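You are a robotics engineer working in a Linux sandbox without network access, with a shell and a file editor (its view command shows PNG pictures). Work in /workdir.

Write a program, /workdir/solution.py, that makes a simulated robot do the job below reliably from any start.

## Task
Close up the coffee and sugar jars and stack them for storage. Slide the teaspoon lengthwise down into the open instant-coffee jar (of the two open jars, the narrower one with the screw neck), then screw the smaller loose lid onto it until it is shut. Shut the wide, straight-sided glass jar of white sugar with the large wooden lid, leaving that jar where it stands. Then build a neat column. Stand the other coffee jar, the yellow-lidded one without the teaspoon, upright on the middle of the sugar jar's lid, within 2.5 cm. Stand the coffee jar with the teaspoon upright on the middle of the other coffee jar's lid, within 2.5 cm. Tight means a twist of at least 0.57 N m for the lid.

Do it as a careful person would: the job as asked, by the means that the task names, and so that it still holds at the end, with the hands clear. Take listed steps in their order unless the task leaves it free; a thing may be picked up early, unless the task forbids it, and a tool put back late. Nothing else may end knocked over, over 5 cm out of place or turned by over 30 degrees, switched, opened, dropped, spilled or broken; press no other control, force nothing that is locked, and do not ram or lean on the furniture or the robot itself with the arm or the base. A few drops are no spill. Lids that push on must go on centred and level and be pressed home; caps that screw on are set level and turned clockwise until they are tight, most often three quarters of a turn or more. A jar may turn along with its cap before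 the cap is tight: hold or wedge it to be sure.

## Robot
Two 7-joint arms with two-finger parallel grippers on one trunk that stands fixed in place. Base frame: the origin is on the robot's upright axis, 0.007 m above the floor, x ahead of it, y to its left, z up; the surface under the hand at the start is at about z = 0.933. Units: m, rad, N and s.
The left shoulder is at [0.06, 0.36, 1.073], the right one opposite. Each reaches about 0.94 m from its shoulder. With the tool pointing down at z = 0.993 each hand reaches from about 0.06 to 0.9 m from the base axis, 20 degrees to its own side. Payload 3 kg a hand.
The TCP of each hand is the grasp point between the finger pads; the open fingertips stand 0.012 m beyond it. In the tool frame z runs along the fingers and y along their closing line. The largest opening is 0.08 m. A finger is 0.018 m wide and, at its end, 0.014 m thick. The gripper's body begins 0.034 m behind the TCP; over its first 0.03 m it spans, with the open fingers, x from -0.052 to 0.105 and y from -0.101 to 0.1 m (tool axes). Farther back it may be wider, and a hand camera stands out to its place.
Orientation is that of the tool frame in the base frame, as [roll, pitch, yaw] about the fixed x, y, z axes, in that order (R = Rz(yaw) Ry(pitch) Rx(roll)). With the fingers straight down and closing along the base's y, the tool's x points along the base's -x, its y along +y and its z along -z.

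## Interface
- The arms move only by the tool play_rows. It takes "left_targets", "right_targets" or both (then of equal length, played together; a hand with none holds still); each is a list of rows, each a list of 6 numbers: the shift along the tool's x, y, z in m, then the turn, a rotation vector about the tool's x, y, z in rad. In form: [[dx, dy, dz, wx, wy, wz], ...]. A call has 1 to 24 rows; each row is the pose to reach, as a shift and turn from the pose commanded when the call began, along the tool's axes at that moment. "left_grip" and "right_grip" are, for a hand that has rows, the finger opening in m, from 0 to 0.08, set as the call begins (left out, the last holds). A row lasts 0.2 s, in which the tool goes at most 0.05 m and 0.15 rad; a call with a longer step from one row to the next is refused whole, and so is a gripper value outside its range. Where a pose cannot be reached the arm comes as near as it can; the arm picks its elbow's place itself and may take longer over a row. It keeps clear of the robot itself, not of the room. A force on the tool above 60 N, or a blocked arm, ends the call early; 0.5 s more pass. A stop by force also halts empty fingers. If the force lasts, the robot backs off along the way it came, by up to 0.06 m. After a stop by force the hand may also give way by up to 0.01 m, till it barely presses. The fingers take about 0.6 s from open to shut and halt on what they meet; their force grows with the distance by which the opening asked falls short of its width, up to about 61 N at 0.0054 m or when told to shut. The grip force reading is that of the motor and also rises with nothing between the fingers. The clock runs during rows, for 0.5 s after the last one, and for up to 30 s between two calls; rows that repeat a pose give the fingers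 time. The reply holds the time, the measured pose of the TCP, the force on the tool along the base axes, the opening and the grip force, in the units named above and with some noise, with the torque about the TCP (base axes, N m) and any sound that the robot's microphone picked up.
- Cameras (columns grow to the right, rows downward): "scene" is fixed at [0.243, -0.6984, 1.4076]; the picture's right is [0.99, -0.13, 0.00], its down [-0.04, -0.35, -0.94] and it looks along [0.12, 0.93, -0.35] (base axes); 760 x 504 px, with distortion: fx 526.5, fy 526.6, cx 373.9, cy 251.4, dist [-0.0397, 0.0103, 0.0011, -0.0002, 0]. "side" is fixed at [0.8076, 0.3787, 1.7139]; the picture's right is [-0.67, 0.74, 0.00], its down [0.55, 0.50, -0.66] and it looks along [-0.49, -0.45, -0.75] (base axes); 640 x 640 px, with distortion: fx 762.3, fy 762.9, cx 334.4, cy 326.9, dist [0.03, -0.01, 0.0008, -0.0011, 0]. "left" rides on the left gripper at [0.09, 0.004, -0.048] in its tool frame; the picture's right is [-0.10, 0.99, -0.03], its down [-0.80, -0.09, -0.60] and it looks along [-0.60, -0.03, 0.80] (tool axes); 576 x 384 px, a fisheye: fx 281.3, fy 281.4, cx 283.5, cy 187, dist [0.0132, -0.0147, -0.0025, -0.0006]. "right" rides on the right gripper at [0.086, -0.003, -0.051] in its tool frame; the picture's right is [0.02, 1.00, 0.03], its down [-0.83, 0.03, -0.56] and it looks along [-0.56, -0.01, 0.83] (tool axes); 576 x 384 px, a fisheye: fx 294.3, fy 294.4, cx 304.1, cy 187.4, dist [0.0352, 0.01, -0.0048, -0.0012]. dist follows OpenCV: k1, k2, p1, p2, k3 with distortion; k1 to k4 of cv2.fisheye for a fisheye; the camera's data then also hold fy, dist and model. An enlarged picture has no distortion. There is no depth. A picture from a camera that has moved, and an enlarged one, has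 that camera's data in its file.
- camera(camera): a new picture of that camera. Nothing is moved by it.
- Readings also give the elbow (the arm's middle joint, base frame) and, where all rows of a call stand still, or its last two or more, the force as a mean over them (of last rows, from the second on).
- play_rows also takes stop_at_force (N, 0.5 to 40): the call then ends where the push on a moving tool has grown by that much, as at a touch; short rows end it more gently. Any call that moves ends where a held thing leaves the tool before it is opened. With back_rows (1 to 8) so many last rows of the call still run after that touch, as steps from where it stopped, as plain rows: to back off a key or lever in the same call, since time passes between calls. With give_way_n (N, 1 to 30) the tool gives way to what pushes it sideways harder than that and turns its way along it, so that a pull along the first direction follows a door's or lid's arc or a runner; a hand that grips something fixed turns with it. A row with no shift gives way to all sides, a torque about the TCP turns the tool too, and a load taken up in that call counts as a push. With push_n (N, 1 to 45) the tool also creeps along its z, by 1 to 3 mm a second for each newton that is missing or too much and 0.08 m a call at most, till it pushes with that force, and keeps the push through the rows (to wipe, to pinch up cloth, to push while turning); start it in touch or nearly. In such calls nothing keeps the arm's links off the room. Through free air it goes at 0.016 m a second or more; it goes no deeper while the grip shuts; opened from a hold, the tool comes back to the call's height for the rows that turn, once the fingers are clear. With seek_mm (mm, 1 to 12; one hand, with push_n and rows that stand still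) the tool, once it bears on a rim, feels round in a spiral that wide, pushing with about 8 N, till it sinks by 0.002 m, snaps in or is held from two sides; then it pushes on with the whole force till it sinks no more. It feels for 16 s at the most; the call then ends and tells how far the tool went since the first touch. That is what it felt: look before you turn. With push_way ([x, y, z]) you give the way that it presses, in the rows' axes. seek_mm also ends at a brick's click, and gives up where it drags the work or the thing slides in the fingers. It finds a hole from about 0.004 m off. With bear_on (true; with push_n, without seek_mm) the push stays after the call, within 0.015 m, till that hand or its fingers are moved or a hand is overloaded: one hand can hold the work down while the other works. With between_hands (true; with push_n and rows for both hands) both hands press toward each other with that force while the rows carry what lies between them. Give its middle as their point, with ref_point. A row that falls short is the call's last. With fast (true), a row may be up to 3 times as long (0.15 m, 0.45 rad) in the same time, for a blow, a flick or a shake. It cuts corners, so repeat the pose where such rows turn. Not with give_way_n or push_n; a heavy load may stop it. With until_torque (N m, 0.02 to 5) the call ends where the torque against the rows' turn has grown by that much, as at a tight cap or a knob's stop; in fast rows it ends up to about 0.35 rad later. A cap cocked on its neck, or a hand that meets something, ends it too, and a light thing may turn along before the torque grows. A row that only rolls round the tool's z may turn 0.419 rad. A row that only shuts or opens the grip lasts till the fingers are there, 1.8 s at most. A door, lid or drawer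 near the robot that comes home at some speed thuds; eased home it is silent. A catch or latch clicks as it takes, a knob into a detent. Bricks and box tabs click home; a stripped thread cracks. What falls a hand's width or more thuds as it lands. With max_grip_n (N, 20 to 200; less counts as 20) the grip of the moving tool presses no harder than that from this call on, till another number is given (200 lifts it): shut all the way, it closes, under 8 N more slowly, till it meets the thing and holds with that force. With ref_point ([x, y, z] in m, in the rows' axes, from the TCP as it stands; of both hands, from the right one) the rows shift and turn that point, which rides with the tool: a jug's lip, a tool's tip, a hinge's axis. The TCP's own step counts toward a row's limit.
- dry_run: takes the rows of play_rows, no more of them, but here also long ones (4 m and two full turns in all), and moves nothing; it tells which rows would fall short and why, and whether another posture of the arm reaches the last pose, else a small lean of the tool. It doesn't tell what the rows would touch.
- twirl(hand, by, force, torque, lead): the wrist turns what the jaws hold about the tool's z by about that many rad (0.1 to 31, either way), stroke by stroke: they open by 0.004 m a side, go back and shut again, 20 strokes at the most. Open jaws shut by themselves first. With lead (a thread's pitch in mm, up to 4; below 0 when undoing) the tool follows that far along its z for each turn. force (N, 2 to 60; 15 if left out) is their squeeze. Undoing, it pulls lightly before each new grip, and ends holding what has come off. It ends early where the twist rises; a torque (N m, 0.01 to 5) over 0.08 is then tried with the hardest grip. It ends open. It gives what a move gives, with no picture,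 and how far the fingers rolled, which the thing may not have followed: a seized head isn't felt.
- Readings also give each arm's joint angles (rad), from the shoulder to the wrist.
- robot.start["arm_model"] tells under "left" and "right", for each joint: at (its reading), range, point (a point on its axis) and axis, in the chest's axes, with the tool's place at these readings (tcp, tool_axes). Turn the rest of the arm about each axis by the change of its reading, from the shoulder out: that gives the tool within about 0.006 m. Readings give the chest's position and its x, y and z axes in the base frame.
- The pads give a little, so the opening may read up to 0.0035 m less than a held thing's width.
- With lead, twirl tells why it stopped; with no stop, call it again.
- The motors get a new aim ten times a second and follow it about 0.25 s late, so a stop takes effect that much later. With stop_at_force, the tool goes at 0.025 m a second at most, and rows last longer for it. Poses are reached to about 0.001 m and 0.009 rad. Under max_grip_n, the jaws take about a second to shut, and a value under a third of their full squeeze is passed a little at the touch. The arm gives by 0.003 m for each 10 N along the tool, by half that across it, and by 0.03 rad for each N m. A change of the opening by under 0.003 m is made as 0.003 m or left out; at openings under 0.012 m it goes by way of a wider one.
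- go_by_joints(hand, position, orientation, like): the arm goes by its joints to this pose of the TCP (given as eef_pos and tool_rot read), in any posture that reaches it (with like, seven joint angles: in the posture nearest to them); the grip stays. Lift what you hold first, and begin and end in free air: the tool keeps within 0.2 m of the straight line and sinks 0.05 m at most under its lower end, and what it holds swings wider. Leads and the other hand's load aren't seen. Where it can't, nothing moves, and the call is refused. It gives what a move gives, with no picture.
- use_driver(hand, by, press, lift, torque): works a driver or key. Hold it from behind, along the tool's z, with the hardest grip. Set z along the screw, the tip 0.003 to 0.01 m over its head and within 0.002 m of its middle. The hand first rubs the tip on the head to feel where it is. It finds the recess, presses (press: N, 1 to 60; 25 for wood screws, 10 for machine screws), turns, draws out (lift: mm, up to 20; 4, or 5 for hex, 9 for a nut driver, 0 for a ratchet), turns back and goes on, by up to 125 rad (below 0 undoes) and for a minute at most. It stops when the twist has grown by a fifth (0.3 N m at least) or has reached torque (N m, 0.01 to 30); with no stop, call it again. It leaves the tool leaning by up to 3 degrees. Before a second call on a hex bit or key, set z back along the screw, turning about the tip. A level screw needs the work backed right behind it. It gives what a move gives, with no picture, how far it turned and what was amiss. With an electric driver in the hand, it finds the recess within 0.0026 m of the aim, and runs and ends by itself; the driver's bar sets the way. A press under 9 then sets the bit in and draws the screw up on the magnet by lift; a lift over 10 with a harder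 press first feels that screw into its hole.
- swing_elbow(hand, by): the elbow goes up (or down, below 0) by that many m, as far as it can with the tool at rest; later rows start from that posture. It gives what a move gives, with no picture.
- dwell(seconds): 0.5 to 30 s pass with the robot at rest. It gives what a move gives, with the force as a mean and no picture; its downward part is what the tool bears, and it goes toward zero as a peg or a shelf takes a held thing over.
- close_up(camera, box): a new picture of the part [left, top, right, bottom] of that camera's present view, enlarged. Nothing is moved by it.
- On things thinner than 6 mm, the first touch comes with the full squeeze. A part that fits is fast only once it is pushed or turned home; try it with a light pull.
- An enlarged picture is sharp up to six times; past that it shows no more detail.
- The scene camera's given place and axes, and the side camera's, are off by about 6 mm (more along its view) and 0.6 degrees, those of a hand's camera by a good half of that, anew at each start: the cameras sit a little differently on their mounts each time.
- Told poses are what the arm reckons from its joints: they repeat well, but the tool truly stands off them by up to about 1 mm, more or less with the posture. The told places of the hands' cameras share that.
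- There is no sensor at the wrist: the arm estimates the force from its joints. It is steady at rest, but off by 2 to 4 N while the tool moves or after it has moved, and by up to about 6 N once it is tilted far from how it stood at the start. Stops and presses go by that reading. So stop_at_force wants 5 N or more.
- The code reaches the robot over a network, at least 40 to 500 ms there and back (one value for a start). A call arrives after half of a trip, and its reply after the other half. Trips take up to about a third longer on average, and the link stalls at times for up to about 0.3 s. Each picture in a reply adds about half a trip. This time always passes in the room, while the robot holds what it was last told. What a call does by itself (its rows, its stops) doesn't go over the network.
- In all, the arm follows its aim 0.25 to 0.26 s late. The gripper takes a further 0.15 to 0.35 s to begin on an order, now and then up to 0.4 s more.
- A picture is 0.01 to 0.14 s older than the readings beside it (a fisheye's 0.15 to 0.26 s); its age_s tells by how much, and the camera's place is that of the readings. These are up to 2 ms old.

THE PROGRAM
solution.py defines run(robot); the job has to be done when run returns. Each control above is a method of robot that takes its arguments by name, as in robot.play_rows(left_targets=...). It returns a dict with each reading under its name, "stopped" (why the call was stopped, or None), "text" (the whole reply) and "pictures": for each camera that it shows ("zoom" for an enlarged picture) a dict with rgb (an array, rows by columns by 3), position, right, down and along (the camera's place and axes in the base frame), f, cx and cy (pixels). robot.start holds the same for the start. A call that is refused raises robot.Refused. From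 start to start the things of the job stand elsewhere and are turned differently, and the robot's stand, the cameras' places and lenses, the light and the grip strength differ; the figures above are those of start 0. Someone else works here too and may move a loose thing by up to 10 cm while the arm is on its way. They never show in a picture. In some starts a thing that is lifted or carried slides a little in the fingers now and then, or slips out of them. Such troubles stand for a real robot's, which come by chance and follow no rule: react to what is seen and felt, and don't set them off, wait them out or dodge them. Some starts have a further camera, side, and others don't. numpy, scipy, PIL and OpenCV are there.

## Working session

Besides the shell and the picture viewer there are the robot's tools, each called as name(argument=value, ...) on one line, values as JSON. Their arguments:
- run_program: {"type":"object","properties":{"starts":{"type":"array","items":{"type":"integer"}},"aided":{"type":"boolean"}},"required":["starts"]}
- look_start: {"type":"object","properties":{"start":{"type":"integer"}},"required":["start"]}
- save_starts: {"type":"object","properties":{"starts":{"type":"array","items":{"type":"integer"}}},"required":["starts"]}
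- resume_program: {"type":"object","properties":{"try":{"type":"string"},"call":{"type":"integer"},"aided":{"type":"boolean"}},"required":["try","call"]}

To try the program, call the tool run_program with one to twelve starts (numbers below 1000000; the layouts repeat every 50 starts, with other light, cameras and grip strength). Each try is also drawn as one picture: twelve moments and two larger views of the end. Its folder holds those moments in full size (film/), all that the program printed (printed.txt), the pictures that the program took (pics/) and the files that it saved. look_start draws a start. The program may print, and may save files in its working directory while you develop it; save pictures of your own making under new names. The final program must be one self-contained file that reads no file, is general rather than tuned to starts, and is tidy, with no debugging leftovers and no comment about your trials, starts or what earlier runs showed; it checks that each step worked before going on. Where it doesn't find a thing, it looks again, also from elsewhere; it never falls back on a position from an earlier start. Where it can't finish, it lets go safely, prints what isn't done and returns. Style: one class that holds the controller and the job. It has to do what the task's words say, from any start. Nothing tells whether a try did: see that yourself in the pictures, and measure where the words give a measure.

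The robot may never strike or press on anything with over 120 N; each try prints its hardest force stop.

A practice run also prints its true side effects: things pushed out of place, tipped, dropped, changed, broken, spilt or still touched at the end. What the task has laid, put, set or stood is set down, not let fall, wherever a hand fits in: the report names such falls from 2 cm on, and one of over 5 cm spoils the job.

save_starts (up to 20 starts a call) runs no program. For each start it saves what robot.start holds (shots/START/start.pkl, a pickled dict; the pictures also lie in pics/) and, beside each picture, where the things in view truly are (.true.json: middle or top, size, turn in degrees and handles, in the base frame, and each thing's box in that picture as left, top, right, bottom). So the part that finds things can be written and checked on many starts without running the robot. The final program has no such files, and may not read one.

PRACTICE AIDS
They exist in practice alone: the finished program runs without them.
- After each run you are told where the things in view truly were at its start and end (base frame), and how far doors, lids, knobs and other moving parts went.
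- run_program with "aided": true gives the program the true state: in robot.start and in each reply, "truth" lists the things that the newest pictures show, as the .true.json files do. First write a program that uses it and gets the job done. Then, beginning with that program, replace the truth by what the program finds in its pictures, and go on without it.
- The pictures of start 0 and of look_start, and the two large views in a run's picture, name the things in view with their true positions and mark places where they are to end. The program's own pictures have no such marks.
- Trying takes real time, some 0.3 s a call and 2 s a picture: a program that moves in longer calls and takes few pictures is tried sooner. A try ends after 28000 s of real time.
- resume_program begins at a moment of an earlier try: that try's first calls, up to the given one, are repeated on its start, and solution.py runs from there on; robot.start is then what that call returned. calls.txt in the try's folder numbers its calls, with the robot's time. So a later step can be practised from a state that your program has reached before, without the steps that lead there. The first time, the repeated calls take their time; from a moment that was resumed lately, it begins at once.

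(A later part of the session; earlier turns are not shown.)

```bash
cd /workdir && cat src/e_look.py
```

```text
    # ------------------------------------------------------------ what is known of the scene

    def top_of(self, name):
        return self.things[name] + [0, 0, SIZES[self.looks[name]][1] if name in SIZES else 0.01]

    def on_table(self, name):
        return name not in self.things or self.things[name][2] < self.table + 0.05

    def place(self, name, foot):
        """Take a thing to stand about there, and forget where it stood before."""
        self.things[name], slot = np.array(foot, float), SLOT[name]
        keep = np.eye(len(self.doubt))
        keep[slot:slot + 3] = 0
        keep[slot + 2, SLOT["table"]] = 1
        self.doubt = keep @ self.doubt @ keep.T
        self.doubt[slot:slot + 3, slot:slot + 3] += np.diag([0.015, 0.015, 0.001]) ** 2

    def correct(self, slopes, error, noise):
        """Kalman update of mounts, table and things. Tells whether the measurement was credible."""
        rows = np.zeros((len(error), len(self.doubt)))
        for name, slope in slopes.items():
            rows[:, SLOT[name]:SLOT[name] + slope.shape[1]] = slope
        trust = np.linalg.inv(rows @ self.doubt @ rows.T + noise)
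        if error @ trust @ error > 25:
            return False
        gain = self.doubt @ rows.T @ trust
        change, self.doubt = gain @ error, self.doubt - gain @ rows @ self.doubt
        self.table += change[SLOT["table"]]
        for group in (self.mount, self.things):
            for name, value in group.items():
                group[name] = value + change[SLOT[name]:SLOT[name] + len(value)]
        return True

    def sight(self, view, name, reach):
        """Where a view shows a thing, within reach of its known place: x, y and turn. None if it doesn't."""
        foot, look = self.things[name], self.looks[name]
        if name == "spoon":
            change, quality = fit_outline(view, partial(spoon_outlines, foot, self.spoon_yaw), (reach, reach, reach))
        else:
            change, quality = fit_outline(view, partial(round_outlines, look, foot, view["eye"]), (reach, reach, 0))
        self.seen(view, name, change, quality)
        return change * [1, 1, 2 / SPOON_LENGTH] if quality > PLAIN_ENOUGH[look] else None

    def measure(self, picture, name, noise):
        """Improve the place of a thing, and the camera's mount, by a picture. Tells whether it shows the thing."""
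        view, tool = self.view_of(picture), picture["tool"]
        change = self.sight(view, name, 0.014)
        if change is None:
            return False
        if name == "spoon":
            self.spoon_yaw += change[2]
        ray = self.top_of(name) - view["eye"]
        flatten = np.c_[np.eye(2), -ray[:2] / ray[2]]
        by_mount = flatten @ np.c_[-tool, np.cross(np.eye(3), ray) @ tool]
        return self.correct({name: flatten, picture["hand"]: by_mount}, change[:2], noise ** 2 * flatten @ flatten.T)

    # ------------------------------------------------------------ looking

    def lens_of(self, hand):
        """The data of a hand's camera, with its pose in the tool frame."""
        view, tool = view_from(self.now["pictures"][hand]), self.tool_axes(hand)
        return dict(view, eye=(view["eye"] - self.reading(hand, "eef_pos")) @ tool, axes=tool.T @ view["axes"])

    def view_of(self, picture):
        return view_from(picture, *(self.mount[picture["hand"]].reshape(2, 3) @ picture["tool"].T))

    def picture(self, hand, point=None, radius=0.0):
        """A picture by a hand at rest: the whole, or enlarged around a point."""
        self.call("dwell", seconds=0.5)
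        lens, tool = self.lenses[hand], self.tool_axes(hand)
        if point is None:
            return dict(self.call("camera", camera=hand)["pictures"][hand], hand=hand, tool=tool)
        point, size = (point - self.reading(hand, "eef_pos")) @ tool, np.array(lens["rgb"].shape[1::-1])
        half = min(lens["f"] * radius / np.linalg.norm(point - lens["eye"]), size[1] / 2)
        middle = np.clip(project(lens, point), half, size - half)
        box = np.r_[middle - half, middle + half].astype(int).tolist()
        return dict(self.call("close_up", camera=hand, box=box)["pictures"]["zoom"], hand=hand, tool=tool)

    def look_at(self, point, distance, slants, leans, price):
        """Turn a hand's camera on a point; a hand that holds something does so itself. Returns the hand.

        The slant is that of the line of sight, and the lean its angle from the fingers.
        """
        options = []
        for hand, heading, slant, lean in itertools.product(self.held or HANDS, HEADINGS, slants, leans):
            eye = point + distance * np.r_[np.sin(slant) * compass(heading), np.cos(slant)]
            pose = pose_at(eye, heading, lean - slant, self.lenses[hand]["eye"])
            pose[2] = max(pose[2], self.table + CLEAR + 0.04 + LOADS.get(self.held.get(hand), 0.0))
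            options.append(({hand: [pose]}, price(heading) + 5 * slant + 0.5 * (hand in self.parked)))
        return next(iter(self.begin(options, "look at the table")))

    def survey(self):
        """Find the loose things on the table. While one is missing, look again from other places."""
        for shift in ((0, 0), (0.1, 0.07), (-0.05, -0.09)):
            pictures = []
            for x, y, best in VIEWPOINTS:
                with contextlib.suppress(Blocked):
                    hand = self.look_at(np.array([x + shift[0], y + shift[1], self.table]), 0.52, (0,), (0.45,),
                                        lambda heading: 4 * np.sin(heading - best) ** 2)
                    pictures.append(self.picture(hand))
            missing = self.find_things(pictures) if pictures else list(self.looks)
            if not missing:
                return
        raise Trouble("not in sight: " + ", ".join(NAMES[name] for name in missing))

    def find_things(self, pictures):
        """Place each loose thing where the pictures agree on it. Returns those that they don't show."""
        cues = [cues_of(self.view_of(picture), self.table) for picture in pictures]
        wanted = [name for name in self.looks if self.on_table(name) and name not in self.held.values()
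                  and (name != "sugar" or self.on_table("wood"))]
        for name in list(wanted):
            views, look = [self.view_of(picture) for picture in pictures], self.looks[name]
            self.bare = vote(views, [plan_view(view, cue["table"], self.table + 0.005)
                                     for view, cue in zip(views, cues)], self.table, 0.01)
            if name == "spoon":
                votes, yaws = spoon_likeness(self.bare)
            else:
                votes = vote(views, [likeness(view, cue, look, self.table) for view, cue in zip(views, cues)],
                             self.table + SIZES[name][1], 1.0)
            taken = [place for other, place in self.things.items()
                     if other not in (*wanted, *self.held.values()) and self.on_table(other)]
            for place in taken:
                votes *= np.linalg.norm(MAP - place[:2], axis=-1) > 0.05
            for place in (place for other, place in self.not_at if other == name):
                votes *= np.where(np.linalg.norm(MAP - place[:2], axis=-1) < 0.03, 0.6, 1)
            best = np.unravel_index(votes.argmax(), votes.shape)
            self.voted(name, votes)
            if votes[best] > LIKE_ENOUGH[look]:
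                wanted.remove(name)
                self.place(name, np.r_[MAP[best], self.table])
                if name == "spoon":
                    self.spoon_yaw = yaws[best]
                for picture, view in zip(pictures, views):
                    if look in ("wood", "cap", "full") and coverage(view, self.top_of(name)[2])[best] > 0.45:
                        self.measure(picture, name, 0.0012)
        return wanted

    def locate(self, name):
        """Measure a thing from two sides. Where it isn't as expected, search the table for it."""
        headings = []
        for _ in range(8):
            slants = (0, 0.4, 0.8, 1.1) if self.looks[name] in ("wood", "cap", "full") else (0, 0.2)
            distance = max(0.2, self.table + 0.385 - self.top_of(name)[2])
            hand = self.look_at(self.top_of(name), distance, slants, (0.28, 0.5),
                                lambda heading: sum(1 + np.cos(heading - other) for other in headings))
            picture = self.picture(hand, self.top_of(name), 0.1 if name == "spoon" else 0.075)
            if not self.measure(picture, name, 0.0005):
                self.not_at.append((name, self.things.pop(name)))
                self.survey()
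                headings.clear()
            elif headings:
                return
            else:
                headings.append(self.aim[hand][3])
        raise Trouble(f"the {NAMES[name]} cannot be made out")

    def still_there(self, hand, name):
        """Whether the hand that hovers over a thing sees it in its known place."""
        view = self.view_of(self.picture(hand, self.top_of(name), 0.09 if name == "spoon" else 0.065))
        change = self.sight(view, name, 0.006)
        return change is not None and np.hypot(*change[:2]) < 0.0035
```

```bash
cd /workdir && cat src/f_job.py src/g_run.py
```

```text
    # ------------------------------------------------------------ taking and setting down

    def reach_for(self, name, grasps, gap=OPEN, make_room=True):
        """Bring one hand or both close over a thing and see that it is still there.

        grasps gives the options, whose paths begin with a hovering and a gripping pose.
        """
        for turn in range(6):
            self.locate(name)
            if make_room and turn < 3 and self.make_room(name, grasps, gap):
                continue
            paths = self.begin(grasps(), f"take the {NAMES[name]}", gap, (name,))
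            if self.still_there(next(iter(paths)), name):
                return paths
        raise Trouble(f"the {NAMES[name]} does not stay where it was seen")

    def make_room(self, name, grasps, gap):
        """If a thing is hard to get at, move a coffee jar or the wooden lid. Tells whether it did."""
        self.rise()
        cost = min(self.weigh(grasps(), gap, (name,))[0].min(), HOPELESS / 2)
        if cost < 8:
            return False
        jars = sorted((other for other in ("jar", "full") if other != name and self.on_table(other)),
                      key=lambda other: np.linalg.norm(self.things[other] - self.things[name]))
        moves = []
        for other in ["wood"] * (name == "wood") + jars:
            was = self.things[other]
            for rank, spot in enumerate(self.free_spots(other)):
                self.things[other] = spot
                moves.append((self.weigh(grasps(), gap, (name,))[0].min() + 0.4 * rank, other, spot))
            self.things[other] = was
        for after, other, spot in sorted(moves, key=lambda move: move[0]):
            if after < cost - 3:
                with contextlib.suppress(Blocked):
                    self.drag_lid(spot) if other == "wood" else self.carry(other, spot, make_room=False)
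                    return True
        return False

    def free_spots(self, name):
        """A few bare places on the table for a thing: the roomiest and handiest first."""
        grid = np.array(list(itertools.product(np.arange(0.26, 0.66, 0.02), np.arange(-0.3, 0.36, 0.02))))
        here = self.things[name][:2]
        others = np.array([place[:2] for other, place in self.things.items() if other != name])
        way = here + np.linspace(0.3 if name == "wood" else 1, 1, 8)[:, None, None] * (grid - here)
        apart = np.linalg.norm(way[:, :, None] - others, axis=3)
        price = (60 * (np.maximum(0, 0.24 - apart[-1]) ** 2).sum(1) + np.linalg.norm(grid - [0.45, 0.05], axis=1)
                 + 0.5 * np.linalg.norm(grid - here, axis=1))
        room = patch_mean(self.bare, ring(0, 0.085))[tuple(((grid - MAP[0, 0]) / MAP_STEP).astype(int).T)]
        spots = []
        for i in np.argsort(price):
            if (len(spots) < 4 and apart[:, i].min() > 0.11
                    and all(np.linalg.norm(grid[i] - spot[:2]) > 0.06 for spot in [here, *spots])
                    and room[i] > 0.93):
                spots.append(np.r_[grid[i], self.table])
        return spots

    def touch_down(self, hand, height, margin=0.012):
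        """Lower the hand until it meets something at about that height; returns how far above."""
        if self.aim[hand][2] > height + margin:
            self.go({hand: at_height(self.aim[hand], height + margin)}, 0.06)
        stopped = self.move({hand: at_height(self.aim[hand], height - 0.012)}, 0.015, stop_at_force=6)
        if not stopped or "row's line" not in stopped:
            raise Trouble(stopped or f"nothing was felt under the {hand} hand")
        return self.measured(hand)[2] - height

    def seize(self, hand, name, least, most, force=200):
        """Shut the fingers on a thing that has to be between least and most wide."""
        before = self.reading(hand, "finger_gap")
        if not least < self.grip(hand, 0, force) < most:
            self.grip(hand, before)
            raise Trouble(f"the fingers missed the {NAMES[name]}")
        self.held[hand] = name

    def release(self, hand, gap=OPEN):
        """Loosen the fingers, and then open them."""
        if gap > self.grip(hand, self.reading(hand, "finger_gap") + 0.005):
            self.grip(hand, gap)
        self.held.pop(hand, None)

    def jar_grasps(self, name, foot):
        """Ways to take a jar by its top and stand it with its foot at the given point."""
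        options, top = [], self.top_of(name) - [0, 0, 0.012]
        goal = top + foot - self.things[name]
        high = max(goal[2] + 0.03, top[2] + 0.21 * self.on_table(name))
        for hand, heading, swing, tilt in itertools.product(HANDS, HEADINGS, (0, -0.7, 0.7),
                                                            np.radians([0, 25, 45, 65, 80])):
            grasp, stand = (pose_at(point, turn, tilt, (0, 0, 0.002 + 0.003 * tilt))
                            for point, turn in ((top, heading), (goal, heading + swing)))
            options.append(({hand: [raised(grasp, 0.07), grasp, at_height(grasp, high), at_height(stand, high),
                                    stand, raised(backed(stand, 0.06), 0.03)]}, tilt + 0.2 * abs(swing)))
        return options

    def carry(self, name, foot, make_room=True):
        (hand, path), = self.reach_for(name, lambda: self.jar_grasps(name, foot), OPEN, make_room).items()
        _, grasp, lifted, over, stand, away = path
        self.go({hand: grasp}, 0.05)
        self.seize(hand, name, 0.054, 0.072)
        self.go({hand: raised(grasp, 0.02)}, 0.05)
        self.go({hand: lifted})
        self.go({hand: over}, 0.12)
        self.touch_down(hand, stand[2], 0.025)
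        self.release(hand)
        self.place(name, foot)
        self.go({hand: away}, 0.06)

    def put_back(self, hand):
        """Set what hangs under the hand down where it came from."""
        name, here, options = self.held[hand], self.aim[hand], []
        top = self.things[name] + [0, 0, SIZES[name][1] - 0.008 if name in SIZES else 0.014]
        high = max(here[2], top[2] + 0.195)
        for swing in np.arange(-3, 3.1, 0.25):
            stand = pose_at(top, here[3] + swing, here[4])
            options.append(({hand: [here, at_height(here, high), at_height(stand, top[2] + 0.195), stand,
                                    raised(stand, 0.06)]}, 0.1 * abs(swing)))
        _, up, over, stand, away = self.plan(options, f"put the {NAMES[name]} down", from_here=(hand,))[0][hand]
        self.go({hand: up}, 0.1)
        self.go({hand: over})
        self.touch_down(hand, stand[2], 0.025)
        self.release(hand)
        self.go({hand: away}, 0.06)

    # ------------------------------------------------------------ the teaspoon

    def spoon_insertions(self, hand):
        x, y, rim = self.top_of("jar")
        return [({hand: [[x, y, rim + height, heading, 0] for height in (SPOON_LENGTH + 0.015, -0.01, 0.05)]}, 0)
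                for heading in HEADINGS]

    def spoon_grasps(self):
        """Grips across the stem that leave the end of the handle free for the other hand."""
        options = []
        for hand in HANDS:
            later = self.weigh(self.spoon_insertions(OTHER[hand]), 0.02, ("jar",))[0].min()
            for along, (turn, tilt, price) in itertools.product((-0.02, -0.012, -0.004), SPOON_GRIPS):
                point = [*(self.things["spoon"][:2] + along * compass(self.spoon_yaw)), self.table]
                grasp = pose_at(point, self.spoon_yaw + turn, tilt, (-np.sign(tilt) * TIP_HALF_WIDTH, 0, TIP_AHEAD))
                options.append(({hand: [raised(grasp, 0.06), grasp, raised(grasp, 0.06)]},
                                later + price + 60 * (along + 0.02)))
        return options

    def pick_spoon(self):
        """Take the spoon off the table. Returns the hand, and the handle's end and way in its frame."""
        (hand, (hover, grasp, _)), = self.reach_for("spoon", self.spoon_grasps, 0.035).items()
        felt = self.touch_down(hand, grasp[2])
        self.go({hand: raised(self.aim[hand], 0.001)}, 0.02)
        self.seize(hand, "spoon", 0.003, 0.016, 40)
        self.correct({"table": np.eye(1)}, np.array([felt]), 0.001 ** 2)
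        way = np.r_[compass(self.spoon_yaw), 0]
        end = np.r_[self.things["spoon"][:2], self.table + 0.005] - SPOON_LENGTH / 2 * way
        end, way = (end - self.measured(hand)[:3]) @ self.tool_axes(hand), way @ self.tool_axes(hand)
        self.go({hand: hover}, 0.06)
        return hand, end, way

    def hand_over(self, giver, end, way):
        """Let the other hand take the end of the handle, in line with its fingers."""
        taker, options = OTHER[giver], []
        for (x, y), heading, slant in itertools.product(MEETING_PLACES, HEADINGS, np.radians([25, 50])):
            point, facing = [x, y, self.table + 0.38], np.sign(way[0])
            offer = pose_at(point, heading + np.pi * (facing < 0), facing * slant - np.arctan2(way[0], way[2]),
                            end + 0.004 * way)
            for take in (pose_at(point, heading, slant), pose_at(point, heading + np.pi, -slant)):
                options.append(({giver: [offer, offer, backed(offer, 0.1)],
                                 taker: [backed(take, 0.14), take, take]}, 0))
        paths = self.begin(options, "hand the teaspoon over", 0.035)
        self.go({taker: paths[taker][1]}, 0.08)
        self.seize(taker, "spoon", 0.004, 0.016, 40)
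        self.release(giver, 0.035)
        self.go({giver: paths[giver][2]})
        return taker

    def stow_spoon(self):
        hand = self.hand_over(*self.pick_spoon())
        self.locate("jar")
        _, inside, out = self.begin(self.spoon_insertions(hand), "put the teaspoon in", 0.02, ("jar",))[hand]
        if self.move({hand: inside}, 0.025, stop_at_force=6):
            raise Trouble("the teaspoon met something on its way into the jar")
        self.release(hand, 0)
        self.go({hand: out}, 0.04)
        del self.things["spoon"], self.looks["spoon"]

    # ------------------------------------------------------------ the screw cap

    def screwings(self, hand):
        x, y, rim = self.top_of("jar")
        return [({hand: [[x, y, rim + height, heading - turn, 0]
                         for height, turn in ((0.06, 0), (0.006 - CAP_HOLD, 0), (0, STROKE), (0.19, STROKE))]}, 0)
                for heading in FINE_HEADINGS]

    def cap_grasps(self):
        options = []
        for hand in HANDS:
            later = self.weigh(self.screwings(hand), OPEN, ("jar",))[0].min()
            for heading in FINE_HEADINGS:
                grasp = pose_at(self.top_of("cap") - [0, 0, CAP_HOLD], heading, 0)
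                options.append(({hand: [raised(grasp, 0.07), grasp, raised(grasp, 0.07)]}, later))
        return options

    def seat_cap(self, hand, seat):
        """Lower the cap over the neck. Where it lands on the rim, the torque tells which way it is off."""
        for _ in range(14):
            if self.touch_down(hand, seat[2], 0.03) < 0.008:
                return
            on_rim = self.aim[hand]
            light = self.feel(hand)
            self.go({hand: raised(on_rim, -0.005)}, 0.02)
            twist = (self.feel(hand) - light)[3:]
            self.go({hand: raised(on_rim, 0.002)}, 0.02)
            self.go({hand: on_rim + [*(0.0008 * compass(np.arctan2(twist[0], -twist[1]))), 0.002, 0, 0]})
        raise Trouble("the cap did not drop over the neck")

    def screw_cap(self):
        """Put the cap on and screw it down until the jar turns along with it."""
        (hand, (hover, grasp, _)), = self.reach_for("cap", self.cap_grasps).items()
        self.go({hand: grasp}, 0.05)
        self.seize(hand, "cap", 0.058, 0.072)
        self.go({hand: hover}, 0.06)
        self.locate("jar")
        self.seat_cap(hand, self.begin(self.screwings(hand), "screw the cap on", skip=("jar",))[hand][1])
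        sunk = 0.0
        for stroke in range(2):
            if stroke:
                self.release(hand)
                self.go({hand: self.aim[hand] + [0, 0, -0.002, STROKE, 0]}, 0.2)
                self.seize(hand, "cap", 0.058, 0.072)
            self.go({hand: raised(self.aim[hand], -0.0035)}, 0.02)
            sunk += self.measured(hand)[2]
            self.go({hand: self.aim[hand] - [0, 0, PITCH * STROKE / (2 * np.pi), STROKE, 0]})
            sunk -= self.measured(hand)[2]
            self.go({hand: at_height(self.aim[hand], self.measured(hand)[2])}, 0.02)
        print("sunk", sunk)
        if sunk < 0.0015:
            raise Trouble("the thread did not take")
        self.held[hand] = "jar"
        self.looks["jar"] = "full"
        del self.things["cap"], self.looks["cap"]

    def tighten_cap(self):
        """Lift the jar by its cap, take its waist with the other hand and twist the cap tight."""
        if not self.held:
            (hand, path), = self.reach_for("jar", lambda: self.screwings("left") + self.screwings("right")).items()
            self.go({hand: raised(path[1], -0.005)}, 0.05)
            self.go({hand: self.aim[hand] - [0, 0, 0, STROKE, 0]}, 0.2)
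            self.seize(hand, "jar", 0.058, 0.072)
        (hand,), options = self.held, []
        self.go({hand: raised(self.aim[hand], 0.02)}, 0.05)
        self.go({hand: raised(self.aim[hand], 0.175)})
        helper, here = OTHER[hand], self.aim[hand]
        for (x, y), back, side in itertools.product(MEETING_PLACES, np.arange(0.3, 4, 0.3), (0, np.pi)):
            top = np.array([x, y, self.table + 0.40, here[3] + back, 0])
            waist = pose_at(top[:3] - [0, 0, WAIST_BELOW], top[3] + side, -np.pi / 2, (0, 0, 0.007))
            options.append(({hand: [here, top, top - [0, 0, 0, 1.2, 0]],
                             helper: [backed(waist, 0.14), waist, waist]}, 0))
        paths, postures = self.plan(options, "hold the jar with both hands", from_here=(hand,))
        self.go({hand: paths[hand][1]})
        away, waist, _ = paths[helper]
        self.fly(helper, away, postures[helper])
        self.go({helper: waist}, 0.06, OPEN)
        self.seize(helper, "jar", 0.066, 0.079)
        self.twist(hand)
        self.release(helper)
        self.go({helper: away}, 0.08)
        self.park(helper)
        self.put_back(hand)

    def twist(self, hand):
        """Turn the cap against the other hand until both feel that it is tight."""
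        def torque():
            return (self.feel(hand)[5] - self.reading(OTHER[hand], "torque")[2]) / 2

        def turn(angle, **options):
            return self.move({hand: self.aim[hand] - [0, 0, PITCH * angle / (2 * np.pi), angle, 0]}, 0.03, **options)

        start = self.aim[hand]
        for _ in range(6):
            slack = torque()
            if turn(1.0, until_torque=0.35):
                for _ in range(12):
                    turn(0.01)
                    print("torque", torque() - slack)
                    if torque() - slack > TIGHT:
                        return
            self.grip(hand, OPEN)
            self.go({hand: start})
            self.grip(hand, 0)
        raise Trouble("the cap did not become tight")

    # ------------------------------------------------------------ the wooden lid

    def drag_lid(self, spot):
        """Slide the wooden lid over the table under two fingertips."""
        def strokes():
            level = self.top_of("wood")[2] + TIP_AHEAD
            keys = [(self.things["wood"], 0.06), (self.things["wood"], 0), (spot, 0), (spot, 0.06)]
            return [({hand: [[*place[:2], level + up, heading, 0] for place, up in keys]}, 0)
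                    for hand, heading in itertools.product(HANDS, FINE_HEADINGS)]

        (hand, (_, on, there, away)), = self.reach_for("wood", strokes, LID_GAP, make_room=False).items()
        level = on[2] + self.touch_down(hand, on[2]) - 0.003
        self.go({hand: at_height(on, level)}, 0.02)
        self.go({hand: at_height(there, level)}, 0.05)
        self.go({hand: away}, 0.06)
        self.place("wood", spot)

    def lid_grasps(self):
        """Ways to carry the lid, which is too wide for one hand, between the fingertips of both."""
        edge, over = self.top_of("wood") - [0, 0, 0.007], self.top_of("sugar") + [0, 0, 0.05]
        reach = np.sqrt(SIZES["wood"][0] ** 2 - (LID_GAP / 2) ** 2)
        keys = [(edge + [0, 0, 0.07], 0, 0.012), (edge, 0, 0.012), (edge, 0, -LID_SQUEEZE),
                (np.r_[edge[:2], over[2]], 0, -LID_SQUEEZE), (over, 1, -LID_SQUEEZE), (over, 1, 0.03)]
        options = []
        for bearing, tilts, swing in itertools.product(np.radians(np.arange(-190, 11, 10)), LID_TILTS, (0, -0.6, 0.6)):
            paths = {hand: [] for hand in HANDS}
            for (point, arrived, out), (hand, tilt) in itertools.product(keys, zip(HANDS, tilts)):
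                inward = bearing + np.pi * (hand == "right") + swing * arrived
                paths[hand].append(pose_at(point - (reach + out) * np.r_[compass(inward), 0], inward + np.pi * (tilt < 0),
                                           tilt, (np.sign(tilt) * TIP_HALF_WIDTH, 0, TIP_AHEAD)))
            options.append((paths, abs(swing) + (tilts[0] != tilts[1])))
        return options

    def lay_lid(self):
        self.locate("sugar")
        paths = self.reach_for("wood", self.lid_grasps, LID_GAP)

        def hold(key, up, speed):
            self.go({hand: raised(pose, up) for hand, pose in stage(paths, key).items()}, speed)
            return np.linalg.norm((self.reading("left", "contact_force") - self.reading("right", "contact_force"))[:2]) / 2

        hold(1, 0, 0.05)
        for key, up, speed in ((2, 0, 0.02), (2, 0.02, 0.04), (3, 0, 0.1), (4, 0, 0.1), (4, -0.02, 0.05)):
            if hold(key, up, speed) < 7:
                raise Trouble("the wooden lid is not between the hands")
        hold(4, -0.038, 0.015)
        hold(5, -0.038, 0.03)
        self.place("wood", self.top_of("sugar") - [0, 0, 0.009])
        hold(5, 0, 0.1)

    def press_lid(self):
        """Feel whether the lid lies level, and if so press it home. Otherwise returns its high side."""
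        top = self.top_of("wood") + [0, 0, TIP_AHEAD]
        ways = compass(np.radians([60, 180, 300]))
        points = np.vstack([top + 0.033 * np.c_[ways, np.zeros(3)], top])
        options = [({hand: [pose_at(point + [0, 0, 0.02], heading, 0) for point in points]}, 0)
                   for hand, heading in itertools.product(HANDS, HEADINGS)]
        (hand, path), = self.begin(options, "press the lid home", 0.004, ("sugar", "wood")).items()
        heights = []
        for hover in path:
            self.go({hand: at_height(self.aim[hand], hover[2])})
            self.go({hand: hover})
            heights.append(self.touch_down(hand, top[2], 0.02))
        print("heights", np.array(heights))
        level = np.ptp(heights) < 0.002 and max(heights) < 0.006
        if level:
            self.go({hand: raised(self.aim[hand], -0.018)}, 0.012)
        self.go({hand: raised(path[-1], 0.02)}, 0.05)
        return None if level else np.arctan2(*(heights[:3] @ ways)[::-1])

    def nudge_lid(self, side):
        """Push the lid from that side until it is flush with the jar's wall."""
        gap, rim = 0.06, self.top_of("sugar")
        flush = np.sqrt(SIZES["wood"][0] ** 2 - (gap / 2) ** 2) + TIP_HALF_WIDTH - 0.0015
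        keys = ((0.025, 0.06), (0.025, 0.01), (0, 0.01), (0.015, 0.01), (0.015, 0.06))
        options = [({hand: [pose_at(rim + [*((flush + out) * compass(side + off)), up], side + off + turn, 0)
                            for out, up in keys]}, 10 * abs(off))
                   for hand, off, turn in itertools.product(HANDS, (0, -0.3, 0.3), (0, np.pi))]
        (hand, path), = self.begin(options, "centre the wooden lid", gap, ("sugar", "wood")).items()
        for pose, speed in zip(path[1:], (0.05, 0.01, 0.03, 0.1)):
            self.go({hand: pose}, speed)

    def shut_sugar(self):
        if self.on_table("wood"):
            self.lay_lid()
        for _ in range(5):
            high_side = self.press_lid()
            if high_side is None:
                return
            self.nudge_lid(high_side)
        raise Trouble("the wooden lid does not lie level")

    # ------------------------------------------------------------ the column

    def stack(self, name, base):
        self.locate(base)
        self.carry(name, self.top_of(base))

    # ------------------------------------------------------------ the whole job

    def recover(self):
        """After a mishap: draw the empty hands clear and set down what is still held."""
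        for hand in HANDS:
            if self.reading(hand, "finger_gap") < (0.0012 if self.held.get(hand) == "spoon" else 0.05):
                self.held.pop(hand, None)
        if len(self.held) == 2:
            self.release(list(self.held)[1])
        for hand in set(HANDS) - set(self.held) - self.parked:
            pose = self.aim[hand]
            self.move({hand: backed(pose, 0.1) if self.held else raised(pose, 0.06)}, 0.06)
        for hand in list(self.held):
            self.park(OTHER[hand])
            self.put_back(hand)

    def run(self):
        steps = [("finding the things", self.survey),
                 ("putting the teaspoon into the coffee jar", self.stow_spoon),
                 ("screwing the cap on", self.screw_cap),
                 ("tightening the cap", self.tighten_cap),
                 ("shutting the sugar jar", self.shut_sugar),
                 ("standing the full coffee jar on the sugar jar", lambda: self.stack("full", "wood")),
                 ("standing the jar with the teaspoon on top", lambda: self.stack("jar", "full"))]
        failures = 0
        while steps and failures < 5:
            try:
                steps[0][1]()
                steps, failures = steps[1:], 0
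            except (Trouble, self.robot.Refused) as trouble:
                say(f"Trouble {self.n} while {steps[0][0]}: {trouble}")
                failures += 1
                with contextlib.suppress(Trouble, self.robot.Refused):
                    self.recover()
        with contextlib.suppress(Trouble, self.robot.Refused):
            self.rise()
            for hand in HANDS:
                self.park(hand)
        say("Not done: " + "; ".join(what for what, _ in steps) if steps else "The job is done.")


def run(robot):
    Job(robot).run()
```

```bash
cd /workdir && cat dev/mk.sh dev/seeing.py dev/log.py dev/pics.py dev/r7.py dev/env.py
```

```text
#!/bin/bash
# usage: mk.sh extra.py...   (resume helper: includes ARM)
cd /workdir
( cat src/[a-f]_*.py dev/log.py dev/aided.py; python3 -c "
import pickle;print('ARM=',pickle.load(open('shots/0/start.pkl','rb'))['arm_model'])"; cat "$@" ) > solution.py
class Seeing(Logged):
    """vision in control, truth only for the log"""
    KEEP=True
    def err(s,name):
        if name not in s.tr or name not in s.things: return '?'
        v=s.tr[name]; e=(s.things[name]-np.r_[v[:2],v[5]])*1000
        return ' '.join('%.1f'%x for x in e)+(' yaw %.1f'%np.degrees(wrap(s.spoon_yaw-np.radians(v[3]))) if name=='spoon' else '')
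    def seen(s,view,name,change,q): print(f'    fit {name} {(change*1000).round(1)} q {q:.2f}'); s.lastq=q; s.lastc=change
    def voted(s,name,m):
        i=np.unravel_index(m.argmax(),m.shape); d=np.linalg.norm(MAP-MAP[i],axis=-1)
        s.votes.append(f'{name[:2]} {m[i]:.2f}/{(m*(d>0.06)).max():.2f}')
    def find_things(s,p):
        s.votes=[]; r=super().find_things(p)
        print('  survey',s.n,len(p),*s.votes,r); print('    errs',' | '.join(k+' '+s.err(k) for k in s.things))
        s.surveys=getattr(s,'surveys',0)+1
        if r or s.surveys>1: say('  survey',s.n,len(p),*s.votes,r)
        return r
    def picture(s,hand,point=None,radius=0):
        p=super().picture(hand,point,radius)
        if s.KEEP:
            import inspect
            f=inspect.stack()[1]
            pickle.dump(dict(n=s.n,pic=dict(p,rgb=cv2.imencode('.png',p['rgb'])[1]),tag=f.function,name=f.frame.f_locals.get('name'),tr=dict(s.tr),things=dict(s.things),mount=dict(s.mount),table=s.table,held=dict(s.held),looks=dict(s.looks),yaw=s.spoon_yaw,tcp=s.reading(hand,'eef_pos')),open('pics.pkl','ab'))
        return p
    def locate(s,name):
        super().locate(name); print('  located',name,s.err(name))
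    def still_there(s,hand,name):
        ok=super().still_there(hand,name)
        (print if ok else say)(f'  there? {s.n} {name} {ok} {(s.lastc*1000).round(1)} q {s.lastq:.2f} true err',s.err(name))
        return ok
def run(robot): Seeing(robot).run()

# ======== dev only
import pickle, time
np.set_printoptions(suppress=True, precision=4, linewidth=200)
_print=print; _log=open('log.txt','w')
def print(*a): _print(*a,file=_log,flush=True)
def say(*a): _print(*a); print(*a)
class Logged(Job):
    VERBOSE=True
    def __init__(s, robot):
        s.n=0; s.tr={}; s.inhand={}; s.t0=time.process_time(); s.data=[]
        super().__init__(robot)
        s.track(robot.start)
    def note(s,purpose,costs):
        print(f'  plan {purpose}: best {costs.min():.2f} ok {(costs<50).sum()}/{len(costs)} cpu {time.process_time()-s.t0:.0f}')
    def track(s,rep):
        th=[t for t in rep.get('truth') or [] if 'centre' in t and 'size' in t]
        tops=[t['top'][:2] for t in rep.get('truth') or [] if t['name']=='coffee jar' and 'top' in t]
        new={}
        val=lambda t: np.r_[t['centre'],t['yaw'],t['tilt'],t['foot_top_z']]
        for t in th:
            c=np.array(t['centre'])
            if t['name']=='teaspoon': new['spoon']=val(t)
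            elif t['name'].startswith('glass'): new['sugar']=val(t)
            elif t['name']=='lid' and max(t['size'])>0.09: new['wood']=val(t)
        js=[t for t in th if t['name']=='coffee jar']
        for t in js:
            c=np.array(t['centre'])
            if 'jar' in s.tr and 'full' in s.tr:
                if len(js)==2:
                    o=np.array([u for u in js if u is not t][0]['centre']); d=lambda a,k: np.linalg.norm(a-s.tr[k][:3])**0.5
                    k='jar' if d(c,'jar')+d(o,'full')<d(c,'full')+d(o,'jar') else 'full'
                else: k='jar' if np.linalg.norm(c-s.tr['jar'][:3])<np.linalg.norm(c-s.tr['full'][:3]) else 'full'
            else: k='jar' if any(np.hypot(*(c[:2]-p))<0.01 for p in tops) else 'full'
            new[k]=val(t)
        f=new.get('full',s.tr.get('full'))
        for t in th:
            if t['name']=='lid' and max(t['size'])<0.09 and f is not None and np.linalg.norm(np.array(t['centre'])-f[:3]-[0,0,0.072])>0.035: new['cap']=val(t)
        out=[]
        for k,v in new.items():
            o=s.tr.get(k)
            if o is None or np.abs(v[:3]-o[:3]).max()>0.0005 or np.abs(v[3:5]-o[3:5]).max()>0.5:
                rel=''
                for h in HANDS:
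                    d=(v[:3]-s.reading(h,'eef_pos'))@s.tool_axes(h)
                    if np.linalg.norm(d)<0.11: rel+=f' in {h[0]} {(d*1000).round(0)}'
                out.append(f'      ~ {k} {v[:3]} yaw {v[3]:.0f} tilt {v[4]:.0f} z {v[5:]}{rel}')
            s.tr[k]=v
            for h in HANDS:
                d=(v[:3]-s.reading(h,'eef_pos'))@s.tool_axes(h); key=(k,h)
                if s.held.get(h)==k or (k=='wood' and np.linalg.norm(d)<0.07 and np.linalg.norm(s.reading(h,'contact_force')[:2])>7):
                    if key in s.inhand and np.linalg.norm(d-s.inhand[key])>0.0022: say(f'  slide {s.n} {k} {h[0]} {((d-s.inhand[key])*1000).round(0)} tilt {v[4]:.0f} h {v[5]-s.table:.2f}')
                    s.inhand[key]=d
                else: s.inhand.pop(key,None)
            if o is not None and np.linalg.norm(v[:2]-o[:2])>0.004 and k in s.things and k not in s.held.values() and not (k=='wood' and any(a=='wood' for a,b in s.inhand)):
                say(f'  moved {s.n} {k} {((v-o)[:3]*1000).round(0)} yaw {v[3]-o[3]:.0f} tilt {v[4]:.0f} hands {[round(float(np.linalg.norm(o[:3]-s.reading(h,"eef_pos"))),2) for h in HANDS]}')
        if out: print('\n'.join(out))
    def call(s,control,**a):
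        s.n+=1
        try: rep=super().call(control,**a)
        except s.robot.Refused as e:
            print(s.n,control,'REFUSED',e,a if control!='play_rows' else ''); raise
        hs=[h for h in HANDS if h+'_targets' in a or a.get('hand')==h]
        if len(s.held)==2: hs=HANDS
        r=s.reading
        txt=' | '.join(f"{h[0]} {r(h,'eef_pos')} h{np.degrees(s.measured(h)[3]):.0f} t{np.degrees(s.measured(h)[4]):.0f} F{r(h,'contact_force')} Tz {r(h,'torque')[2]} g {r(h,'finger_gap')}" for h in hs)
        for l in rep['text'].split('\n'):
            if 'heard' in l: say('  ',s.n,l)
        extra=[l for l in rep['text'].split('\n') if 'heard' in l or 'reach' in l or (control=='twirl' and not l.startswith(('left_','right_','chest','head')))]
        print(s.n,f"{rep.get('t',0):.0f}s",control[:6],txt,('STOP '+rep['stopped'][:150]) if rep['stopped'] else '',extra or '')
        s.track(rep)
        return rep
import pickle,glob,re,cv2
def load(folder):
    out=[]
    with open(folder+'/pics.pkl','rb') as f:
        while True:
            try: d=pickle.load(f)
            except EOFError: return out
            d['pic']['rgb']=cv2.imdecode(d['pic']['rgb'],1); out.append(d)
def allruns(first=30,last=999):
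    for f in sorted(glob.glob('/workdir/runs/*/pics.pkl')):
        r,s=map(int,re.findall(r'(\d+)_start(\d+)',f)[0])
        if first<=r<=last: yield r,s,load(f[:-9])
def run(robot):
    j=Seeing(robot); j.survey(); out=[]
    for k in NAMES:
        j.locate(k); out.append(k[:2]+' '+j.err(k))
    say(*j.votes); say(' | '.join(out))
import sys,glob,pickle
sys.path.insert(0,'/workdir/dev')
for f in sorted(glob.glob('/workdir/src/*.py')): pass
exec(compile(''.join(open(f).read() for f in sorted(glob.glob('/workdir/src/*.py'))),'/tmp/all_src.py','exec'))
open('/tmp/all_src.py','w').write(''.join(open(f).read() for f in sorted(glob.glob('/workdir/src/*.py'))))
np.set_printoptions(suppress=True,precision=4,linewidth=160)
```

```bash
cd /workdir && ls runs | tail -20 && ls shots | wc -l && cat dev/aided.py && cat dev/t_coarse.py dev/t_fine.py dev/data.py dev/montage.py && ls view
```

```text
016_start11
016_start2
016_start3
016_start5
017_start10
018_start1
019_start1
020_start2
021_start2
022_start1
023_start1
024_start1
025_start2
026_start1
027_start1
028_start1
029_start1
030_start11
030_start18
030_start35
40
class Aided(Logged):
    def top_of(s,name): return s.things[name]+[0,0,SIZES[name][1]]
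    def place(s,name,p): s.things[name]=np.array(p,float)
    def felt_table(s,d): print('  felt table',d)
    def truth_of(s,k):
        v=s.tr[k]; return np.r_[v[:2],v[5]]
    def survey(j):
        for h in HANDS:
            s=SIDE[h]
            for x,y,z,hd,t in ((0.33,0.28,0.52,0,20),):
                p=pose_at([x,s*y,j.table+z],np.pi+s*np.radians(hd),np.radians(t),(0.09,0,-0.05))
                j.begin([({h:[p]},0)],'look'); j.call('camera',camera=h)
        j.table=j.tr['sugar'][5]
        for k in j.tr: j.things[k]=j.truth_of(k)
    def locate(s,name):
        s.rise()
        s.things[name]=s.truth_of(name)
        if name=='spoon': s.spoon_yaw=np.radians(s.tr[name][3])
    def still_there(s,hand,name):
        ok=True
        for k in s.things:
            if k not in s.held.values() and np.linalg.norm(s.truth_of(k)-s.things[k])>0.004:
                say('  MOVED',s.n,k,s.truth_of(k)-s.things[k]); s.things[k]=s.truth_of(k); ok=False
        return ok
    def bare(s,p): return p[0]>0.3
def run(robot):
    Aided(robot).run()
exec(open('/workdir/dev/env.py').read())
from data import runs
import time
for s,D,L in runs():
    t=time.time()
    V=[view_from(d['pic']) for d in D if d['tag']=='survey']; C=[cues_of(v,0.94) for v in V]
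    out=[]
    for k in ('cap','full','wood','sugar','jar','spoon'):
        if k=='spoon':
            m,yaw=spoon_likeness(1-vote(V,[1-plan_view(v,c['table'],L['T']+0.006) for v,c in zip(V,C)],0.94))
        else: m=vote(V,[likeness(v,c,k,0.94) for v,c in zip(V,C)],0.94+SIZES[k][1])
        d=np.linalg.norm(MAP-L[k][:2],axis=-1)
        i=np.unravel_index(np.argmax(m*(d<0.04)),m.shape); f=np.unravel_index(np.argmax(m*(d>0.06)),m.shape)
        out.append(f'{k} {d[i]*1000:2.0f}mm {m[i]:.2f}/{m[f]:.2f}'+(f'{MAP[f].round(2)}' if m[f]>0.7*m[i] else ''))
    print(s,' | '.join(out),'%.0f'%np.degrees(wrap(yaw[i]-L['spoon'][2])),f'{time.time()-t:.1f}s')
exec(open('/workdir/dev/env.py').read())
from data import runs
import time
for s,D,L in runs():
    out=[]; t=time.time()
    for d in D:
        k=d['tag']
        if k in('survey','calib'): continue
        v=view_from(d['pic']); r=[]
        for off in ((0,0),(0.035,0),(-0.02,0.03)):
            foot=np.r_[L[k][:2]+off,L['T']]
            o=partial(spoon_outlines,foot,L[k][2]) if k=='spoon' else partial(round_outlines,k,foot,v['eye'])
            r.append(fit_outline(v,o,(0.014,0.014,0.012*(k=='spoon'))))
        c,q=r[0]
        out.append(f'{k[:2]} {c[0]*1e3:4.1f} {c[1]*1e3:4.1f} {c[2]*1e3:4.1f} {q*100:.0f}/{max(r[1][1],r[2][1])*100:2.0f}')
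    print('%2d'%s,'|'.join(out),f'{time.time()-t:.1f}s')
import glob,pickle,re,numpy as np,sys
sys.path.insert(0,'/workdir/dev')
from layouts import parse
def runs():
    for f in sorted(glob.glob('/workdir/runs/00[89]_start*/data.pkl'),key=lambda f:int(re.findall(r'start(\d+)',f)[0])):
        D=pickle.load(open(f,'rb'))
        yield int(re.findall(r'start(\d+)',f)[0]),D,D[-1]['L']
import sys, pickle, numpy as np, cv2
def montage(imgs, cols, scale=1.0):
    h=max(i.shape[0] for i in imgs); w=max(i.shape[1] for i in imgs)
    rows=(len(imgs)+cols-1)//cols
    M=np.zeros((rows*h,cols*w,3),np.uint8)
    for k,i in enumerate(imgs):
        r,c=divmod(k,cols); M[r*h:r*h+i.shape[0],c*w:c*w+i.shape[1]]=i
    if scale!=1: M=cv2.resize(M,None,fx=scale,fy=scale,interpolation=cv2.INTER_AREA)
    return M
if __name__=='__main__':
    cam=sys.argv[1]; a,b=int(sys.argv[2]),int(sys.argv[3])
    imgs=[]
    for s in range(a,b):
        d=pickle.load(open(f'shots/{s}/start.pkl','rb'))
        if cam not in d['pictures']: continue
        i=d['pictures'][cam]['rgb'][:,:,::-1].copy()
        cv2.putText(i,str(s),(10,30),0,1,(0,0,255),2)
        imgs.append(i)
    cv2.imwrite(f'view/m_{cam}_{a}.jpg',montage(imgs,int(sys.argv[4]),float(sys.argv[5])),[1,92])
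a.jpg
b.jpg
bare.png
cues.png
edge11.png
elbow.png
elbow2.png
hook.png
m_left_0.jpg
m_scene_0.jpg
m_side_0.jpg
spoon.png
surveys.png
zooms.png
```

View /workdir/start0/pics/000_side.png

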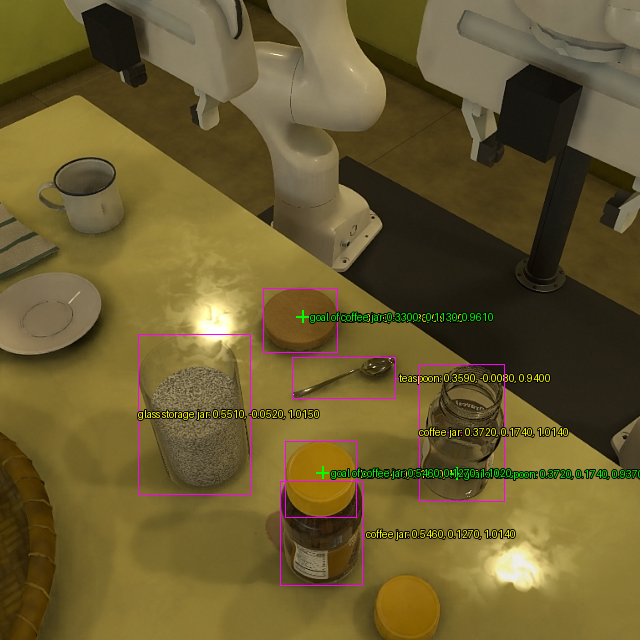

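```bash
cd /workdir && grep -h "felt table" runs/*/log.txt runs/*/printed.txt | sort | uniq | head -20; grep -H "heights\|sunk" runs/01[4-7]*/log.txt | head -30; grep -H "heard" runs/016_start3/log.txt | cut -c1-260; tail -32 runs/016_start3/log.txt | cut -c1-200
```

```text
  felt table -0.0002104047046436186
  felt table 0.00029999999999996696
  felt table 0.0003142486032746694
  felt table 0.00045417940987779737
  felt table 0.000500000000000056
  felt table 0.00050167486511421
  felt table 0.0006000000000000449
  felt table 0.0008000000000000229
  felt table 0.0009541794098777423
  felt table 0.0013000000000000789
  felt table 9.999999999998899e-05
runs/016_start1/log.txt:sunk 0.0035999999999998256
runs/016_start1/log.txt:heights [0.0035 0.0091 0.0004 0.0004]
runs/016_start1/log.txt:heights [0.0002 0.0001 0.0002 0.    ]
runs/016_start11/log.txt:sunk 0.0029000000000001247
runs/016_start2/log.txt:sunk 0.0045999999999999375
runs/016_start3/log.txt:sunk 0.0026999999999999247
runs/016_start3/log.txt:heights [0.0068 0.0033 0.0099 0.0066]
runs/016_start3/log.txt:heights [0.0017 0.0018 0.0006 0.0006]
runs/016_start5/log.txt:sunk 0.0024999999999999467
runs/016_start5/log.txt:heights [0.0006 0.0003 0.0003 0.0004]
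runs/016_start3/log.txt:   244 heard: snap
runs/016_start3/log.txt:244 396s play_r r [ 0.5623 -0.1519  1.1366] h150 t0 F[ 0.4 -2.1  0.1] Tz 0.12 g 0.0046 STOP stopped in row 10 (right hand): the force on the tool changed by as much as was asked; the commanded pose now lies on the row's line, as far alo
runs/016_start3/log.txt:   279 heard: pop
runs/016_start3/log.txt:279 480s play_r r [ 0.5439 -0.1229  1.4436] h20 t25 F[ 1.1 -1.5 -4.1] Tz 0.22 g 0.0651 STOP stopped in row 12 (right hand): the force on the tool changed by as much as was asked; the commanded pose now lies on the row's line, as far alo
runs/016_start3/log.txt:   280 heard: snap
runs/016_start3/log.txt:280 481s play_r r [ 0.5438 -0.1229  1.4437] h20 t25 F[ 1.7 -1.3 -1.8] Tz 0.16 g 0.0699  ['heard: snap']
      ~ jar [0.317 0.193 1.046] yaw -134 tilt 0 z [0.964 1.128] in r [-30.   0.  66.]
      ~ cap [0.318 0.193 1.118] yaw 1 tilt 0 z [1.105 1.131] in r [1. 1. 0.]
276 471s play_r r [0.3169 0.1929 1.4712] h60 t25 F[-0.6  0.1 -5.5] Tz 0.1 g 0.0651  
      ~ spoon [0.315 0.191 1.385] yaw -107 tilt 67 z [1.317 1.453] in r [-38.  -1.  77.]
      ~ jar [0.318 0.194 1.399] yaw -134 tilt 0 z [1.318 1.481] in r [-29.   0.  66.]
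      ~ cap [0.318 0.194 1.471] yaw 1 tilt 0 z [1.458 1.485] in r [1. 0. 1.]
277 476s play_r r [ 0.5443 -0.1232  1.4706] h20 t25 F[-1.  -1.8 -5.6] Tz 0.23 g 0.0651  
      ~ spoon [ 0.541 -0.124  1.384] yaw -148 tilt 66 z [1.317 1.452] in r [-39.  -0.  77.]
      ~ jar [ 0.545 -0.123  1.399] yaw -173 tilt 1 z [1.316 1.481] in r [-29.   0.  65.]
      ~ cap [ 0.545 -0.124  1.471] yaw -39 tilt 1 z [1.457 1.484] in r [ 1.  1. -0.]
278 477s play_r r [ 0.5436 -0.1235  1.4695] h20 t25 F[ 0.2 -1.3 -4.8] Tz 0.28 g 0.0651  
      ~ spoon [ 0.541 -0.124  1.383] yaw -148 tilt 66 z [1.315 1.451] in r [-39.  -0.  77.]
      ~ jar [ 0.544 -0.123  1.397] yaw -173 tilt 1 z [1.315 1.479] in r [-30.  -0.  66.]
      ~ cap [ 0.545 -0.124  1.469] yaw -39 tilt 1 z [1.456 1.483] in r [1. 1. 1.]
   279 heard: pop
279 480s play_r r [ 0.5439 -0.1229  1.4436] h20 t25 F[ 1.1 -1.5 -4.1] Tz 0.22 g 0.0651 STOP stopped in row 12 (right hand): the force on the tool changed by as much as was asked; the commanded pose no
      ~ spoon [ 0.541 -0.123  1.357] yaw -148 tilt 66 z [1.29  1.425] in r [-39.  -1.  77.]
      ~ jar [ 0.544 -0.123  1.372] yaw -173 tilt 1 z [1.29  1.454] in r [-30.   0.  65.]
      ~ cap [ 0.545 -0.123  1.444] yaw -39 tilt 1 z [1.43  1.457] in r [1. 0. 0.]
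   280 heard: snap
280 481s play_r r [ 0.5438 -0.1229  1.4437] h20 t25 F[ 1.7 -1.3 -1.8] Tz 0.16 g 0.0699  ['heard: snap']
      ~ spoon [ 0.54  -0.123  1.357] yaw -146 tilt 67 z [1.289 1.425] in r [-40.  -1.  77.]
      ~ jar [ 0.544 -0.122  1.371] yaw -173 tilt 0 z [1.29  1.453] in r [-30.  -1.  66.]
      ~ cap [ 0.544 -0.123  1.443] yaw -38 tilt 0 z [1.43  1.456] in r [-0.  0.  1.]
281 483s play_r r [ 0.5438 -0.1229  1.4436] h20 t25 F[ 1.6 -1.3 -2. ] Tz 0.16 g 0.0799  
282 485s play_r r [ 0.5195 -0.1317  1.5286] h20 t25 F[-2.1 -2.7 -1.6] Tz 0.09 g 0.0799  
  plan leave the column: best 2.81 ok 5/12 cpu 12
283 488s play_r r [ 0.4341 -0.3129  1.5284] h20 t25 F[ 0.5 -1.6 -0.5] Tz 0.17 g 0.0799  
  plan park an arm: best 0.39 ok 4/4 cpu 12
284 491s go_by_ r [ 0.414  -0.4148  1.4591] h-94 t-2 F[-0.6 -2.8 -2. ] Tz 0.05 g 0.0799  
285 494s go_by_ r [ 0.3598 -0.4994  1.3945] h-209 t-0 F[-0.8 -1.9 -1.1] Tz 0.08 g 0.0799  
The job is done.
```

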